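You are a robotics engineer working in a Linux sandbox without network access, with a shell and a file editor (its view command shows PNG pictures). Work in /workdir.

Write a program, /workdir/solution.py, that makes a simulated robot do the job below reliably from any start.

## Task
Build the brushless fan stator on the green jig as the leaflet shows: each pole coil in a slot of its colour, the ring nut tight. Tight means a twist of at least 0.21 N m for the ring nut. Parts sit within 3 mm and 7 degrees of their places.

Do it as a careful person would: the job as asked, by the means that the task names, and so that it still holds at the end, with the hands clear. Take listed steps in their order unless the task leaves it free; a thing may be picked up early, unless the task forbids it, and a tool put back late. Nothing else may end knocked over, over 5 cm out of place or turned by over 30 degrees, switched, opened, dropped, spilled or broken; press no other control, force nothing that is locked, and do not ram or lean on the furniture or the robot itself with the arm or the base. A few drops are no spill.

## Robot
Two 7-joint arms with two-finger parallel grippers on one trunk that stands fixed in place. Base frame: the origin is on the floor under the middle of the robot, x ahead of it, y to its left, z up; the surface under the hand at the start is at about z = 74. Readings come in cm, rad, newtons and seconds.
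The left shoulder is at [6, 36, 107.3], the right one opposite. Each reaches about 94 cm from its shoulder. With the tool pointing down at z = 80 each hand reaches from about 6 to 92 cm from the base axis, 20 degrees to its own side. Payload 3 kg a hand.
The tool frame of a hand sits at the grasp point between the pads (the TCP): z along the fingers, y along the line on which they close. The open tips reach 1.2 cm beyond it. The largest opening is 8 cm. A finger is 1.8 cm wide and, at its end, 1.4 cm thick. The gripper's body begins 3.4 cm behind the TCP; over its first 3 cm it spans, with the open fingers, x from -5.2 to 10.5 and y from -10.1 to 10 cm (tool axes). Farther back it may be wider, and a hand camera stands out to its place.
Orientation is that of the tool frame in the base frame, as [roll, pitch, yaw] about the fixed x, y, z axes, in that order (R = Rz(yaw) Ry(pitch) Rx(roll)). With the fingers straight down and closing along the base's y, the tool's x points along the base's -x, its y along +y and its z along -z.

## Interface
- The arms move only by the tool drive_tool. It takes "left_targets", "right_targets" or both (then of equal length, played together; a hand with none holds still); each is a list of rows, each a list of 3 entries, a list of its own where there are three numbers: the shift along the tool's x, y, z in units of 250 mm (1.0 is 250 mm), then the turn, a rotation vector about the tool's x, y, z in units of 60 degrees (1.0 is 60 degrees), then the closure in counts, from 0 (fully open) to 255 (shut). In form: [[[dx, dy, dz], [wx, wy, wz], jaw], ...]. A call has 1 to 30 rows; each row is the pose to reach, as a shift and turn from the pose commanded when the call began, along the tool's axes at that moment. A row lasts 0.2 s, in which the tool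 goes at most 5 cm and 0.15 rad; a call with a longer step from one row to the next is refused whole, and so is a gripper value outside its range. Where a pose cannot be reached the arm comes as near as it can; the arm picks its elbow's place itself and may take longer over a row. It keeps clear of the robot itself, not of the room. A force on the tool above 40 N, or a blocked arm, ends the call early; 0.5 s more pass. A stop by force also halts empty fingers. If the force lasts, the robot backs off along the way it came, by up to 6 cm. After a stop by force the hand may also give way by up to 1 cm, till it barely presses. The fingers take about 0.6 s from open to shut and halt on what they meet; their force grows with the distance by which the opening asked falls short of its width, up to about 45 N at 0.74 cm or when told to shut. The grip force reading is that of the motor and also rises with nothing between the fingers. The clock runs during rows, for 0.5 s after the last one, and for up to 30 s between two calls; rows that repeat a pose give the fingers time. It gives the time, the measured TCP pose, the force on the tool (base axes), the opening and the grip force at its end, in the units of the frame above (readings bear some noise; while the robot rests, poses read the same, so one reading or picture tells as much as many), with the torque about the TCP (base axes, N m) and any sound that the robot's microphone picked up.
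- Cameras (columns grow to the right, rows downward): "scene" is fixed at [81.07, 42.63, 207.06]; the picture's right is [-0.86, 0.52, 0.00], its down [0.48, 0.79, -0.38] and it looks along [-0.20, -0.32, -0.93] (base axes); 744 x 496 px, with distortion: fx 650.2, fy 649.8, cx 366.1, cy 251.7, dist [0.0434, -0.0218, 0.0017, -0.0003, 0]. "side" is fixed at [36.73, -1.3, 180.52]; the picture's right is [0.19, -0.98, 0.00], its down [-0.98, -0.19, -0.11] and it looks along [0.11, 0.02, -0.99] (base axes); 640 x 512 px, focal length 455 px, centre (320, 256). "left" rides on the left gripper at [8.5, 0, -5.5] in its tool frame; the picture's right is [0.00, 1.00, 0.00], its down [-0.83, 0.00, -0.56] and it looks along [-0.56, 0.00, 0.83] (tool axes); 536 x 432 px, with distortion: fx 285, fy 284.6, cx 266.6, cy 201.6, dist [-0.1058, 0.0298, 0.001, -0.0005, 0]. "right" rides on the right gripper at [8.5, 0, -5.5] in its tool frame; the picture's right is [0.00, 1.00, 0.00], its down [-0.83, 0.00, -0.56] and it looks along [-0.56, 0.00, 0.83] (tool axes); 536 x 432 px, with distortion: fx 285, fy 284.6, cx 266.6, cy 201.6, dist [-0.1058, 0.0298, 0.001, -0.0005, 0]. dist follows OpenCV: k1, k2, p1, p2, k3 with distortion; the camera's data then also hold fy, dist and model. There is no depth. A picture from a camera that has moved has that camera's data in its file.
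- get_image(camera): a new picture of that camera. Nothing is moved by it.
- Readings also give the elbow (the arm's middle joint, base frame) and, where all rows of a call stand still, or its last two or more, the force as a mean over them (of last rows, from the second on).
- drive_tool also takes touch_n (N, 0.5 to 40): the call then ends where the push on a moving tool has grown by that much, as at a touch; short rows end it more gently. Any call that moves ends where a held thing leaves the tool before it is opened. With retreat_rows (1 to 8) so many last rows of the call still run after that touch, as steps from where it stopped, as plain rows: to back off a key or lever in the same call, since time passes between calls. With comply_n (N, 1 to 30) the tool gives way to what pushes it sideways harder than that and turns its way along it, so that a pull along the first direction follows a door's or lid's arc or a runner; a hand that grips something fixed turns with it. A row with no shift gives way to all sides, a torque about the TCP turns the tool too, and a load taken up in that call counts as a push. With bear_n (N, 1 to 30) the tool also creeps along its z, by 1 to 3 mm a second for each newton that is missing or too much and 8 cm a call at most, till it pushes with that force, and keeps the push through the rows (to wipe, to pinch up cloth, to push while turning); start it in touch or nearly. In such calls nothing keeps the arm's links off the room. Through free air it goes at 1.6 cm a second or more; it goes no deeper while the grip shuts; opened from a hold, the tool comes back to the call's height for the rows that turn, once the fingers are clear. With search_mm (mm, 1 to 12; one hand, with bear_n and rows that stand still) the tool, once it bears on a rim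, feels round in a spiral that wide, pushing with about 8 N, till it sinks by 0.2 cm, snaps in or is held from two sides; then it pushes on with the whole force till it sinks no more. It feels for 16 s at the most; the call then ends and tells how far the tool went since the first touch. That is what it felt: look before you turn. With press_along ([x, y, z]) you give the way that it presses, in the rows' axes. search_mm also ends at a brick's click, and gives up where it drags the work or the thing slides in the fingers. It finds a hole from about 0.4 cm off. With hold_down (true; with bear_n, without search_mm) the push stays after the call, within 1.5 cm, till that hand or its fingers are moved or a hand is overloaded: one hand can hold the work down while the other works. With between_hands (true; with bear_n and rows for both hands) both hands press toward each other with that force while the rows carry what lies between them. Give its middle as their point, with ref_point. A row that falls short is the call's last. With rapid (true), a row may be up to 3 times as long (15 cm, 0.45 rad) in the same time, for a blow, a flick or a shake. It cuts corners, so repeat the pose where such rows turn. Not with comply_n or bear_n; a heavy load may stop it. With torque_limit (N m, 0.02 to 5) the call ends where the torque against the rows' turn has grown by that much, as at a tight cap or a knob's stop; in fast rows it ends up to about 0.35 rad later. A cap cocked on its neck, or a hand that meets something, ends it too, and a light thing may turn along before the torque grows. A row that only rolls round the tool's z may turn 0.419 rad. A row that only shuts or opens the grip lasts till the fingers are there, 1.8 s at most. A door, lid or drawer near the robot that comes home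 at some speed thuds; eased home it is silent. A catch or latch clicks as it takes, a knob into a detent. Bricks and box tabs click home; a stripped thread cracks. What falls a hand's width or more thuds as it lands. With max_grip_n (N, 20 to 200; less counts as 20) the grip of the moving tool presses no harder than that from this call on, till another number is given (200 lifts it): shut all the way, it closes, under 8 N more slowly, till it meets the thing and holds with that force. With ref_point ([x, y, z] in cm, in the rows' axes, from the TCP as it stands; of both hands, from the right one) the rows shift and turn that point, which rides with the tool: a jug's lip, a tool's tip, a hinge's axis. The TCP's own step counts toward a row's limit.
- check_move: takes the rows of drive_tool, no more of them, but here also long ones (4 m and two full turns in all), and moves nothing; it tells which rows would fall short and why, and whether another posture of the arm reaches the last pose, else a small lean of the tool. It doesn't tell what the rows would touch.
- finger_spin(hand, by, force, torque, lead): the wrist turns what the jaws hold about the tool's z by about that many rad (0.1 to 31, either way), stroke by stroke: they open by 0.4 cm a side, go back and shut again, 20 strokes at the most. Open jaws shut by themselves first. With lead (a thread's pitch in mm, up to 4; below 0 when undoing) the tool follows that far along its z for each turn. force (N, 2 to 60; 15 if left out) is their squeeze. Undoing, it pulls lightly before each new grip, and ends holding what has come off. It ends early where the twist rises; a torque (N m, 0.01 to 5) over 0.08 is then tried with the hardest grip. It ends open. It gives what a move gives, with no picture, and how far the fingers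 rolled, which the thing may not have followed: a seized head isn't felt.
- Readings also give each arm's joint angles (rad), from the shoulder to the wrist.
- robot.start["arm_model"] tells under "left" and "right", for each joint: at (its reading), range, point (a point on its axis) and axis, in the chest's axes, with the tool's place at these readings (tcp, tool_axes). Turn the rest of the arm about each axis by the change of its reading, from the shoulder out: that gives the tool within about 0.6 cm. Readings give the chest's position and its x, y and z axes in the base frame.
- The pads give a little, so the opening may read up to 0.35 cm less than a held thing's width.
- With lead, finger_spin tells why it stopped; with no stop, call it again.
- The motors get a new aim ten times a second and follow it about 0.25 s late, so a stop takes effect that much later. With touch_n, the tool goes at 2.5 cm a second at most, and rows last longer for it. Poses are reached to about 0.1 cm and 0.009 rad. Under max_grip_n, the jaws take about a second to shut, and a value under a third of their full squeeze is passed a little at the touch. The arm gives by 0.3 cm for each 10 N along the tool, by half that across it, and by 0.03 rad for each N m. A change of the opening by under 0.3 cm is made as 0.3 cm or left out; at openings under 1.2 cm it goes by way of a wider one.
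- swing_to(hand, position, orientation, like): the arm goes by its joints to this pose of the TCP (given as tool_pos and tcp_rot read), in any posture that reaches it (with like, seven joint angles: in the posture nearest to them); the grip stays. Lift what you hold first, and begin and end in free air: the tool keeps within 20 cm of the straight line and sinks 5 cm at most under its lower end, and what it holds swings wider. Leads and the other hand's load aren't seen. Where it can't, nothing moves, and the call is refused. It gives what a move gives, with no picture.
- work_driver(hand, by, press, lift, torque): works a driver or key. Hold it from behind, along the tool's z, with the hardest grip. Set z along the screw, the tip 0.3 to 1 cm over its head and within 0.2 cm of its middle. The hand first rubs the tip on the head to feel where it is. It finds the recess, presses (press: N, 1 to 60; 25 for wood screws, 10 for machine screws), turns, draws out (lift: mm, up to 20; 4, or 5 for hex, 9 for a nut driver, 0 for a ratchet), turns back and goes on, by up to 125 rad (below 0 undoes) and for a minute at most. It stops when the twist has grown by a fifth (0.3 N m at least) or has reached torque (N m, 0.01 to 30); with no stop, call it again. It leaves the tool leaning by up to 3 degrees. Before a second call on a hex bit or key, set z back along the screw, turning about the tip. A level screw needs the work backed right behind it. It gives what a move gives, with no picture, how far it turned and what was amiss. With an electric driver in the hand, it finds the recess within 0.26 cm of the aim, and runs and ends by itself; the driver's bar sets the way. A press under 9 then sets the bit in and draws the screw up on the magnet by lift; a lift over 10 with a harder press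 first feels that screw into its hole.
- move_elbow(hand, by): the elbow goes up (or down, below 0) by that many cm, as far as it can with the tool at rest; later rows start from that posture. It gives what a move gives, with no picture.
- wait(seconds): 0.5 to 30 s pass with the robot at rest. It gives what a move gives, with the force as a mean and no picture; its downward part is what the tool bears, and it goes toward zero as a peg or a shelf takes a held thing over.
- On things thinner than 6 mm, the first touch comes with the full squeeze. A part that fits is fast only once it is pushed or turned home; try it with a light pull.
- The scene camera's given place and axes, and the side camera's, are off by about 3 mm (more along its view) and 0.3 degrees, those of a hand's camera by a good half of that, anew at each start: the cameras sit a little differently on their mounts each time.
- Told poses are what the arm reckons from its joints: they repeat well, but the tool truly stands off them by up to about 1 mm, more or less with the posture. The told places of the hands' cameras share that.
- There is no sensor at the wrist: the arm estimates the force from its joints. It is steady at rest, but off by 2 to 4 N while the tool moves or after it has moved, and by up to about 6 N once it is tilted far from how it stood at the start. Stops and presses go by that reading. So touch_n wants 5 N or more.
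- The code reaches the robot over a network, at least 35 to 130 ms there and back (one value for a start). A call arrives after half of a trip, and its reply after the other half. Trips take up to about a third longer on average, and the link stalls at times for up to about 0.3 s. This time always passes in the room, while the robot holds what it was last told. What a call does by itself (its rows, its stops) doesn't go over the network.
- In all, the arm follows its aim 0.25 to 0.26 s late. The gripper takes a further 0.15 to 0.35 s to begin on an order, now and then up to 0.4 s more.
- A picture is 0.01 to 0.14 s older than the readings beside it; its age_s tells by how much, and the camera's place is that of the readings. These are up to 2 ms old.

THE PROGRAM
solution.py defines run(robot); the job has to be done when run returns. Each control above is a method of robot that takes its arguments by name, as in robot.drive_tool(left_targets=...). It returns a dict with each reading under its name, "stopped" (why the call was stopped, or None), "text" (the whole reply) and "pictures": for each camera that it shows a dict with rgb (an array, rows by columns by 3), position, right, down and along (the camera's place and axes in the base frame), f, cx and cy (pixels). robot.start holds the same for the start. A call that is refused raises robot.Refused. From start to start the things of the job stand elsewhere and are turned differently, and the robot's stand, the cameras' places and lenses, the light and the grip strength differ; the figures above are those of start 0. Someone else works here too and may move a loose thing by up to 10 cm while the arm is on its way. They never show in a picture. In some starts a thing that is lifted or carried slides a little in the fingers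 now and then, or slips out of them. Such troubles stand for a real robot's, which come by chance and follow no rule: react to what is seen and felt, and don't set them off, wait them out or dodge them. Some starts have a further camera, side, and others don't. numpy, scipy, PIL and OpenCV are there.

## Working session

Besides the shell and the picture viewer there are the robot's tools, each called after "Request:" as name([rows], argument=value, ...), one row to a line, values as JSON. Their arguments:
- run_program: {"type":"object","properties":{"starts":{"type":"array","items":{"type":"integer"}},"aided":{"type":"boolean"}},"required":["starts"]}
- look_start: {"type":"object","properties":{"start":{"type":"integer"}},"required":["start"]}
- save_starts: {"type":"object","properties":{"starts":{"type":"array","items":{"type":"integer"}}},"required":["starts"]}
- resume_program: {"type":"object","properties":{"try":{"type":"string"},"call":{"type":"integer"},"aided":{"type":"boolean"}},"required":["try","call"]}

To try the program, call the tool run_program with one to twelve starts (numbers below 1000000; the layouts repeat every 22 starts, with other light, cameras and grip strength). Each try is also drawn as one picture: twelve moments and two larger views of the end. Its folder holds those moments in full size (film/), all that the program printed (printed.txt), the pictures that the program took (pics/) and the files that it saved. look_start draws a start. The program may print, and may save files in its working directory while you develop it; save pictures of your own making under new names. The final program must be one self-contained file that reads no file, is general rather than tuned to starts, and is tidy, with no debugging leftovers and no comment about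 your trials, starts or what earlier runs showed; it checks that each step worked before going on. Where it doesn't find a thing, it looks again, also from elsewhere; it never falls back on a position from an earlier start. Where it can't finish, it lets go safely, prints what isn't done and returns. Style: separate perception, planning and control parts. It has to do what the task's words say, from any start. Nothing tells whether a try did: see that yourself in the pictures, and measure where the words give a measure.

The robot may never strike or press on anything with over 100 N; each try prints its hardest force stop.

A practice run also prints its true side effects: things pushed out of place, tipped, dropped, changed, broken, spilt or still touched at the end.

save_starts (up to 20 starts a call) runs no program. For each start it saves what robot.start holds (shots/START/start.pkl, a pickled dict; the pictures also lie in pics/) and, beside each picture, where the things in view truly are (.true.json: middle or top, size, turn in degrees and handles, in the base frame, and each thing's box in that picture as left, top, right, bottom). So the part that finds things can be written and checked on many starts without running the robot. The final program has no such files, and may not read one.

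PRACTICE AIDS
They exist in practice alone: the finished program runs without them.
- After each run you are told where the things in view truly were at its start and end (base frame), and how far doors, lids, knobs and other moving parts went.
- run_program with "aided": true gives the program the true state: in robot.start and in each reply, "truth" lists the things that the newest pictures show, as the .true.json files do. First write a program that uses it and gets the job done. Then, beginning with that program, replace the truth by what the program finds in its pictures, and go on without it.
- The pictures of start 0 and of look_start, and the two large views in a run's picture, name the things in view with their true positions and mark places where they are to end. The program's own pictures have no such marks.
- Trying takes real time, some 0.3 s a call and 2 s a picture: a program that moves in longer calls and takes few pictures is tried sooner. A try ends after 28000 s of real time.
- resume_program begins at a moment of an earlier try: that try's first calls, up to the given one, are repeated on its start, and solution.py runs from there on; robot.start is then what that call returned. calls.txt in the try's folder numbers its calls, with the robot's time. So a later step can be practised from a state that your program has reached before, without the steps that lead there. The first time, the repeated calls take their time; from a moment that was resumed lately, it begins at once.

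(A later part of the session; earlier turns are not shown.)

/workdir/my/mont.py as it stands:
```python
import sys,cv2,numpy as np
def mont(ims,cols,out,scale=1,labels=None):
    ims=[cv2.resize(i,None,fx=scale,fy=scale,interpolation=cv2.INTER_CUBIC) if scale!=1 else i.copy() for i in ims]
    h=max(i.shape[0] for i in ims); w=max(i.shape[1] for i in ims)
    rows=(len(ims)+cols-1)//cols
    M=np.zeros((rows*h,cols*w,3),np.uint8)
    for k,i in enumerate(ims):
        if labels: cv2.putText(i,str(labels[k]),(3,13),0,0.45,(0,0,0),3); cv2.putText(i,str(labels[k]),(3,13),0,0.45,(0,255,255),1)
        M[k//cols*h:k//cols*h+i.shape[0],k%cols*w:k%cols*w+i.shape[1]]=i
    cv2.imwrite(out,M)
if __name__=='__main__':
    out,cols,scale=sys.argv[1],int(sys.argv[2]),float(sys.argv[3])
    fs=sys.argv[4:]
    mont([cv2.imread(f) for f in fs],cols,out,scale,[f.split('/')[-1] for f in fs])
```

```bash
cd /workdir; grep -v "T stator" runs/006_start0/printed.txt | sed "s/'right_tool_pos[^]]*\]', 'right_tcp_rot[^]]*\]', //" | cut -c1-260 | awk '!(/^   T/ && seen[$0]++)' | head -120
```

```text
go left [ 45.  50. 108.] -> [ 45.09  49.93 107.98] rot err [-0. -0.  0.] F [-0.3, -0.1, -0.4] gap 7.99 stop None t 2.8 []
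go right [50.59 -9.52 92.  ] -> [50.65 -9.46 92.06] rot err [-0.002 -0.002  0.005] F [0.3, 0.4, -0.6] gap 7.99 stop None t 6.0 []
go right [50.59 -9.52 82.  ] -> [50.56 -9.51 82.04] rot err [ 0.002 -0.001 -0.002] F [0.3, -0.7, 0.3] gap 4.9 stop None t 9.9 []
go right [50.59 -9.52 76.4 ] -> [50.59 -9.52 76.4 ] rot err [ 0.001  0.    -0.002] F [-0.3, -0.4, -1.1] gap 4.9 stop None t 11.2 []
go right [50.59 -9.52 76.4 ] -> [50.58 -9.52 76.41] rot err [ 0.002 -0.001 -0.002] F [-0.1, -0.4, -1.0] gap 2.67 stop None t 13.1 []
    ['right_wrist_force: [-0.1, -0.4, -1.0]', 'right_mean force: [-0.25, -0.41, -1.01]', 'right_torque: [0.09, -0.01, -0.09]', 'right_finger_gap: 2.67', 'right_finger_force: 45.1', "right joints allow a turn about the tool's z of: [5.934, -1.222]"]
go right [50.59 -9.52 90.  ] -> [50.6  -9.54 90.02] rot err [ 0.001  0.    -0.002] F [-0.7, 0.5, -0.7] gap 2.67 stop None t 14.9 []
go right [65.77  7.32 90.  ] -> [65.81  7.29 90.04] rot err [ 0.002 -0.004  0.002] F [-0.2, 0.3, -0.7] gap 2.67 stop None t 19.3 []
   T red pole coil [65.8, 7.0, 89.1] 90.0 0
go right [65.77  7.32 85.  ] -> [65.82  7.29 84.98] rot err [ 0.    -0.     0.002] F [0.5, 0.9, -1.3] gap 2.67 stop None t 20.9 []
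   T red pole coil [65.8, 7.0, 84.1] 90.0 0
go right [65.77  7.32 81.7 ] -> [65.81  7.33 81.67] rot err [ 0.    -0.     0.002] F [-0.9, -0.2, -1.4] gap 2.67 stop None t 22.3 []
   T red pole coil [65.8, 7.0, 80.8] 90.0 0
go right [65.77  7.32 79.5 ] -> [65.8   7.33 79.84] rot err [ 0.    -0.     0.002] F [-0.1, 1.4, 1.4] gap 2.67 stop stopped in row 8 (right hand): the force on the tool changed by as much as was asked; the commanded pose now lies on the row's line, as far alon
    ['right_wrist_force: [-0.1, 1.4, 1.4]', 'right_torque: [-0.06, 0.03, -0.2]', 'right_finger_gap: 2.67', 'right_finger_force: 45.1', "right joints allow a turn about the tool's z of: [3.316, -2.967]", "stopped in row 8 (right hand): the force on the tool cha
   T red pole coil [65.8, 7.0, 78.9] 90.0 0
go right [65.8   7.33 79.84] -> [65.8   7.33 79.83] rot err [0. 0. 0.] F [0.0, 1.3, 1.5] gap 3.16 stop None t 26.6 []
    ['right_wrist_force: [0.0, 1.3, 1.5]', 'right_mean force: [0.02, 1.32, 1.47]', 'right_torque: [-0.05, 0.01, -0.21]', 'right_finger_gap: 3.16', 'right_finger_force: 0.1', "right joints allow a turn about the tool's z of: [3.316, -2.967]"]
go right [65.8   7.33 89.84] -> [65.81  7.33 89.81] rot err [0. 0. 0.] F [0.2, 0.2, -0.7] gap 3.16 stop None t 28.2 []
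go right [ 60.91 -18.02  92.  ] -> [ 60.89 -17.98  92.  ] rot err [-0.001 -0.001 -0.004] F [0.5, 0.8, -0.4] gap 3.16 stop None t 30.9 []
go right [ 60.91 -18.02  82.  ] -> [ 60.82 -18.06  81.95] rot err [-0.004  0.002 -0.002] F [1.1, 1.2, -0.5] gap 4.87 stop None t 33.9 []
go right [ 60.91 -18.02  76.4 ] -> [ 60.88 -18.03  76.35] rot err [-0.004  0.002 -0.002] F [-0.1, -0.1, -1.3] gap 4.87 stop None t 35.3 []
go right [ 60.91 -18.02  76.4 ] -> [ 60.88 -18.02  76.37] rot err [-0.004 -0.    -0.002] F [-0.3, 0.0, -1.1] gap 2.66 stop None t 37.2 []
    ['right_wrist_force: [-0.3, 0.0, -1.1]', 'right_mean force: [-0.22, -0.08, -1.17]', 'right_torque: [0.04, -0.19, 0.1]', 'right_finger_gap: 2.66', 'right_finger_force: 45.3', "right joints allow a turn about the tool's z of: [2.443, -4.538]"]
go right [ 60.91 -18.02  90.  ] -> [ 60.81 -17.98  89.38] rot err [-0.004 -0.    -0.002] F [-0.5, 1.6, 0.2] gap 0.0 stop stopped in row 4 (right hand): the held thing left the tool; the commanded pose is now the measured one t 38.8 []
go right [69.55  5.14 90.  ] -> [69.53  5.13 90.  ] rot err [ 0.002  0.004 -0.   ] F [-0.9, 0.9, -0.1] gap 0.0 stop None t 41.2 []
go right [69.55  5.14 85.  ] -> [69.52  5.19 85.01] rot err [ 0.003  0.003 -0.   ] F [1.0, 1.1, 0.3] gap 0.0 stop None t 42.8 []
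go right [69.55  5.14 81.7 ] -> [69.49  5.17 81.7 ] rot err [ 0.003  0.003 -0.   ] F [0.3, 0.3, 1.0] gap 0.0 stop None t 44.5 []
go right [69.55  5.14 79.5 ] -> [69.53  5.2  79.51] rot err [ 0.003  0.003 -0.   ] F [0.8, 0.0, -0.8] gap 0.0 stop None t 46.9 []
    ['right_wrist_force: [0.8, 0.0, -0.8]', 'right_torque: [0.1, 0.12, -0.09]', 'right_finger_gap: 0.0', 'right_finger_force: 31.0', "right joints allow a turn about the tool's z of: [2.269, -4.014]"]
go right [69.55  5.14 79.5 ] -> [69.52  5.19 79.48] rot err [ 0.003  0.003 -0.   ] F [0.6, 0.2, -1.0] gap 3.09 stop None t 48.6 []
    ['right_wrist_force: [0.6, 0.2, -1.0]', 'right_mean force: [0.65, 0.05, -1.02]', 'right_torque: [0.04, 0.12, -0.09]', 'right_finger_gap: 3.09', 'right_finger_force: 0.0', "right joints allow a turn about the tool's z of: [2.269, -4.014]"]
   T red pole coil [65.7, 7.1, 78.9] 91.0 0
go right [69.55  5.14 89.5 ] -> [69.51  5.2  89.55] rot err [ 0.003  0.003 -0.   ] F [-1.5, -0.2, -0.8] gap 3.09 stop None t 50.2 []
go right [ 41.13 -18.33  92.  ] -> [ 41.15 -18.38  91.96] rot err [0.004 0.    0.004] F [1.9, 0.5, 0.6] gap 4.9 stop None t 52.8 []
go right [ 41.13 -18.33  82.  ] -> [ 41.11 -18.33  82.03] rot err [0.001 0.004 0.006] F [0.1, 1.0, 1.1] gap 4.9 stop None t 54.4 []
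go right [ 41.13 -18.33  75.8 ] -> [ 41.1  -18.31  75.84] rot err [0.001 0.004 0.006] F [-0.4, 1.0, 0.6] gap 4.9 stop None t 55.8 []
go right [ 41.13 -18.33  75.8 ] -> [ 41.09 -18.31  75.83] rot err [-0.001  0.003 -0.002] F [0.1, 0.6, 0.6] gap 2.49 stop None t 57.7 []
    ['right_wrist_force: [0.1, 0.6, 0.6]', 'right_mean force: [0.07, 0.67, 0.55]', 'right_torque: [-0.02, 0.01, -0.12]', 'right_finger_gap: 2.49', 'right_finger_force: 44.9', "right joints allow a turn about the tool's z of: [2.443, -5.061]"]
go right [ 41.13 -18.33  90.  ] -> [ 41.12 -18.35  90.04] rot err [-0.001  0.003 -0.002] F [0.9, 0.7, -0.8] gap 2.49 stop None t 59.5 []
go right [65.77  2.96 90.  ] -> [65.75  2.97 89.98] rot err [-0.001  0.003 -0.002] F [1.5, 0.1, -0.3] gap 2.49 stop None t 62.3 []
   T clamp disc [65.7, 2.9, 88.8] -161.0 0
go right [65.77  2.96 87.3 ] -> [65.78  3.02 87.28] rot err [-0.001  0.003 -0.001] F [-0.6, 0.4, -1.2] gap 2.49 stop None t 63.6 []
   T clamp disc [65.7, 3.0, 86.1] -161.0 0
go right [65.77  2.96 81.  ] -> [65.76  2.96 81.81] rot err [-0.001  0.003 -0.001] F [0.5, 1.3, 0.1] gap 2.49 stop stopped in row 22 (right hand): the force on the tool changed by as much as was asked; the commanded pose now lies on the row's line, as far alon
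    ['right_wrist_force: [0.5, 1.3, 0.1]', 'right_torque: [-0.05, -0.07, -0.23]', 'right_finger_gap: 2.49', 'right_finger_force: 44.7', "right joints allow a turn about the tool's z of: [1.92, -4.712]", "stopped in row 22 (right hand): the force on the tool ch
   T clamp disc [65.7, 2.9, 80.6] -161.0 0
go right [65.76  2.96 81.81] -> [65.76  2.97 81.81] rot err [0. 0. 0.] F [0.3, 1.4, 0.1] gap 3.58 stop None t 70.6 []
    ['right_wrist_force: [0.3, 1.4, 0.1]', 'right_mean force: [0.31, 1.36, 0.16]', 'right_torque: [-0.04, -0.08, -0.23]', 'right_finger_gap: 3.58', 'right_finger_force: 0.0', "right joints allow a turn about the tool's z of: [1.92, -4.712]"]
   T clamp disc [65.7, 2.9, 80.3] -161.0 0
go right [65.77  2.96 90.  ] -> [65.75  2.98 90.01] rot err [0. 0. 0.] F [-0.9, -0.6, -1.2] gap 3.58 stop None t 72.0 []
go right [58.17 14.6  92.  ] -> [58.17 14.55 91.97] rot err [-0.001 -0.005  0.003] F [1.0, -1.0, 0.0] gap 4.89 stop None t 74.4 []
go right [58.17 14.6  82.  ] -> [58.11 14.64 81.93] rot err [-0.001 -0.004  0.   ] F [-0.9, 0.4, -1.1] gap 4.89 stop None t 76.0 []
SHORT
go right [58.17 14.6  75.45] -> [58.3  14.76 75.84] rot err [-0.011 -0.025  0.001] F [1.1, 1.5, 7.2] gap 4.89 stop None t 77.4 []
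   T red pole coil [65.7, 7.0, 78.9] 90.0 2
   T clamp disc [65.7, 3.0, 80.4] -161.0 1
go right [58.17 14.6  75.45] -> [58.27 14.66 75.83] rot err [-0.002 -0.005  0.004] F [0.5, 1.6, 12.5] gap 2.38 stop None t 79.0 []
    ['right_wrist_force: [0.5, 1.6, 12.5]', 'right_torque: [-0.52, -0.51, 0.15]', 'right_finger_gap: 2.38', 'right_finger_force: 44.6', "right joints allow a turn about the tool's z of: [2.618, -3.84]"]
   T red pole coil [65.7, 7.0, 78.9] 90.0 1
   T clamp disc [65.7, 2.9, 80.3] -161.0 1
SHORT
go right [58.17 14.6  90.  ] -> [58.31 14.28 89.57] rot err [ 0.008  0.02  -0.003] F [-1.2, 0.8, -0.8] gap 2.38 stop None t 80.8 []
   T red pole coil [65.6, 7.1, 78.9] 92.0 0
   T clamp disc [65.7, 2.9, 80.3] -160.0 0
go right [65.77  2.96 90.  ] -> [65.84  3.   89.94] rot err [0. 0. 0.] F [0.8, 1.1, -0.4] gap 2.38 stop None t 82.8 []
   T nylon spacer [65.7, 2.8, 88.7] 25.0 1
go right [65.77  2.96 86.95] -> [65.82  3.   86.87] rot err [0. 0. 0.] F [-0.3, 0.5, -0.6] gap 2.38 stop None t 84.2 []
   T nylon spacer [65.7, 2.8, 85.7] 25.0 1
go right [65.77  2.96 82.  ] -> [65.81  3.08 82.86] rot err [0. 0. 0.] F [-0.9, 2.5, -0.4] gap 2.38 stop stopped in row 17 (right hand): the force on the tool changed by as much as was asked; the commanded pose now lies on the row's line, as far along as the t
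    ['right_wrist_force: [-0.9, 2.5, -0.4]', 'right_torque: [-0.04, -0.19, -0.01]', 'right_finger_gap: 2.38', 'right_finger_force: 44.8', "right joints allow a turn about the tool's z of: [2.967, -3.491]", "stopped in row 17 (right hand): the force on the tool
   T nylon spacer [65.7, 2.9, 81.6] 25.0 1
go right [65.81  3.08 82.86] -> [65.8   3.09 82.86] rot err [0. 0. 0.] F [-0.9, 1.8, -0.9] gap 3.58 stop None t 90.1 []
    ['right_wrist_force: [-0.9, 1.8, -0.9]', 'right_mean force: [-0.91, 1.93, -0.78]', 'right_torque: [-0.02, -0.17, -0.02]', 'right_finger_gap: 3.58', 'right_finger_force: 0.0', "right joints allow a turn about the tool's z of: [2.967, -3.491]"]
   T nylon spacer [65.7, 2.9, 81.6] 25.0 0
go right [65.77  2.96 90.  ] -> [65.81  2.85 89.91] rot err [0. 0. 0.] F [-1.1, 1.5, 0.7] gap 3.58 stop None t 91.5 []
go right [73.8  -8.65 92.  ] -> [73.82 -8.68 91.93] rot err [0.007 0.004 0.007] F [-1.0, 0.8, -1.2] gap 4.89 stop None t 93.0 []
go right [73.8  -8.65 82.  ] -> [73.82 -8.65 81.88] rot err [ 0.002  0.004 -0.   ] F [0.8, 0.7, -0.2] gap 4.89 stop None t 94.7 []
go right [73.8  -8.65 75.8 ] -> [73.89 -8.64 75.65] rot err [ 0.001  0.005 -0.   ] F [-1.5, -0.2, 0.3] gap 4.89 stop None t 96.1 []
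go right [73.8  -8.65 75.8 ] -> [73.89 -8.63 75.67] rot err [0.003 0.003 0.002] F [-1.6, -0.2, 0.4] gap 2.24 stop None t 97.5 []
    ['right_wrist_force: [-1.6, -0.2, 0.4]', 'right_mean force: [-1.57, -0.18, 0.41]', 'right_torque: [0.04, -0.2, -0.2]', 'right_finger_gap: 2.24', 'right_finger_force: 45.3', "right joints allow a turn about the tool's z of: [2.618, -3.84]"]
go right [73.8  -8.65 90.  ] -> [73.87 -8.67 89.92] rot err [ 0.002  0.004 -0.   ] F [0.7, 1.5, -0.9] gap 2.24 stop None t 99.2 []
go right [65.77  2.96 90.  ] -> [65.77  2.88 89.93] rot err [ 0.002  0.004 -0.   ] F [-0.4, 1.1, -0.1] gap 2.24 stop None t 101.2 []
   T driver board [65.7, 2.8, 89.0] -143.0 0
go right [65.77  2.96 87.3 ] -> [65.84  2.89 87.28] rot err [ 0.002  0.004 -0.   ] F [1.0, 1.4, -1.5] gap 2.24 stop None t 102.6 []
   T driver board [65.7, 2.8, 86.3] -144.0 0
go right [65.77  2.96 83.5 ] -> [65.79  2.99 83.86] rot err [ 0.002  0.004 -0.   ] F [0.6, 1.4, 0.2] gap 2.24 stop stopped in row 13 (right hand): the force on the tool changed by as much as was asked; the commanded pose now lies on the row's line, as far alon
    ['right_wrist_force: [0.6, 1.4, 0.2]', 'right_torque: [0.06, -0.08, -0.07]', 'right_finger_gap: 2.24', 'right_finger_force: 44.8', "right joints allow a turn about the tool's z of: [2.443, -4.014]", "stopped in row 13 (right hand): the force on the tool ch
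   T red pole coil [65.6, 7.0, 78.9] 92.0 0
   T driver board [65.7, 2.9, 82.9] -144.0 0
go right [65.79  2.99 83.86] -> [65.74  2.9  83.87] rot err [0. 0. 0.] F [-0.1, 0.5, -0.7] gap 3.64 stop None t 108.0 []
    ['right_wrist_force: [-0.1, 0.5, -0.7]', 'right_mean force: [0.31, 1.0, -0.49]', 'right_torque: [0.04, -0.05, -0.02]', 'right_finger_gap: 3.64', 'right_finger_force: 0.0', "right joints allow a turn about the tool's z of: [2.443, -4.014]"]
   T clamp disc [65.6, 2.9, 80.3] -160.0 0
go right [65.77  2.96 90.  ] -> [65.78  2.88 89.96] rot err [0. 0. 0.] F [-0.4, 1.2, -0.2] gap 3.64 stop None t 109.4 []
go right [ 67.38 -18.24  92.  ] -> [ 67.42 -18.4   91.96] rot err [-0.    -0.001  0.004] F [0.3, 0.3, 0.0] gap 4.84 stop None t 111.3 []
go right [ 67.38 -18.24  82.  ] -> [ 67.44 -18.34  81.95] rot err [ 0.002 -0.001  0.004] F [-0.4, 0.6, -1.2] gap 4.84 stop None t 112.9 []
go right [ 67.38 -18.24  75.7 ] -> [ 67.49 -18.31  75.65] rot err [ 0.002 -0.001  0.004] F [-0.5, 1.0, -0.8] gap 4.84 stop None t 114.3 []
go right [ 67.38 -18.24  75.7 ] -> [ 67.49 -18.33  75.66] rot err [ 0.002 -0.001  0.004] F [-0.8, 1.2, -0.5] gap 2.93 stop None t 116.2 []
    ['right_wrist_force: [-0.8, 1.2, -0.5]', 'right_mean force: [-0.77, 1.14, -0.57]', 'right_torque: [-0.1, -0.16, -0.09]', 'right_finger_gap: 2.93', 'right_finger_force: 45.5', "right joints allow a turn about the tool's z of: [2.269, -4.538]"]
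go right [ 67.38 -18.24  90.  ] -> [ 67.41 -18.29  87.58] rot err [-0.002 -0.     0.004] F [0.2, -1.0, 0.8] gap 0.0 stop stopped in row 4 (right hand): the held thing left the tool; the commanded pose is now the measured one t 117.7 []
go right [65.77  2.96 90.  ] -> [65.74  2.97 90.02] rot err [0. 0. 0.] F [1.2, 1.3, -1.7] gap 0.0 stop None t 119.9 []
go right [65.77  2.96 87.2 ] -> [65.8   2.91 87.25] rot err [ 0.    -0.001  0.   ] F [1.1, 0.2, 0.3] gap 0.0 stop None t 121.2 []
go right [65.77  2.96 84.5 ] -> [65.78  2.9  86.44] rot err [0. 0. 0.] F [0.3, -0.5, 0.5] gap 0.0 stop stopped in row 5 (right hand): the force on the tool changed by as much as was asked; the commanded pose now lies on the row's line, as far along as the tool
    ['right_wrist_force: [0.3, -0.5, 0.5]', 'right_torque: [0.02, -0.02, -0.04]', 'right_finger_gap: 0.0', 'right_finger_force: 33.3', "right joints allow a turn about the tool's z of: [1.92, -4.538]", "stopped in row 5 (right hand): the force on the tool chan
    ['right_wrist_force: [0.4, -0.4, 0.4]', 'right_mean force: [0.39, -0.41, 0.38]', 'right_torque: [0.04, -0.02, -0.04]', 'right_finger_gap: 0.0', 'right_finger_force: 32.8', 'fingers rolled: 0.0', 'strokes: 0', 'stopped: the jaws are shut, and hold nothing']
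    ['right_wrist_force: [0.4, -0.4, 0.3]', 'right_mean force: [0.47, -0.37, 0.31]', 'right_torque: [0.02, -0.01, -0.03]', 'right_finger_gap: 0.0', 'right_finger_force: 32.7', 'fingers rolled: 0.0', 'strokes: 0', 'stopped: the jaws are shut, and hold nothing']
    ['right_wrist_force: [0.4, -0.3, 0.3]', 'right_mean force: [0.46, -0.35, 0.29]', 'right_torque: [0.02, -0.01, -0.03]', 'right_finger_gap: 0.0', 'right_finger_force: 32.9', 'fingers rolled: 0.0', 'strokes: 0', 'stopped: the jaws are shut, and hold nothing']
    ['right_wrist_force: [0.5, -0.3, 0.2]', 'right_mean force: [0.48, -0.31, 0.3]', 'right_torque: [0.03, -0.01, -0.03]', 'right_finger_gap: 0.0', 'right_finger_force: 32.3', 'fingers rolled: 0.0', 'strokes: 0', 'stopped: the jaws are shut, and hold nothing']
go right [65.77  2.96 95.  ] -> [65.73  3.   95.04] rot err [-0.     0.001 -0.   ] F [-0.5, 0.1, -0.6] gap 7.99 stop None t 133.5 []
```

View /workdir/runs/006_start0/film.png

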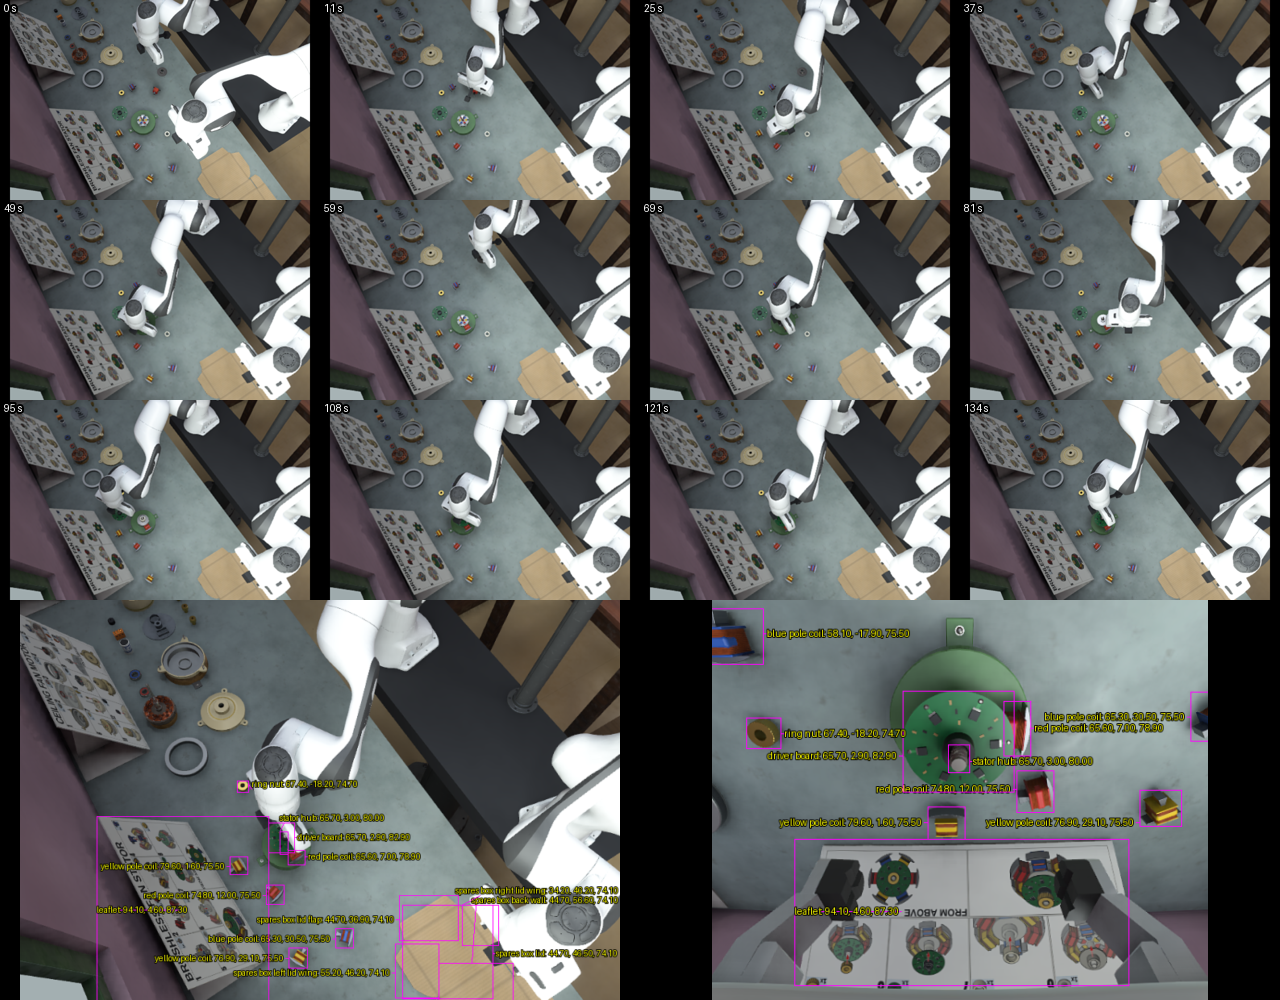

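```bash
cd /workdir; P=runs/006_start0/pics; F=($(ls $P/*right.png)); echo ${#F[@]}; python3 my/mont.py my/a.png 3 1.15 ${F[@]:1:9}; python3 my/mont.py my/b.png 4 0.9 ${F[@]:22:7} ${F[@]:31:5} ${F[@]:41:5} ${F[@]:49:3}
```

```text
60
```

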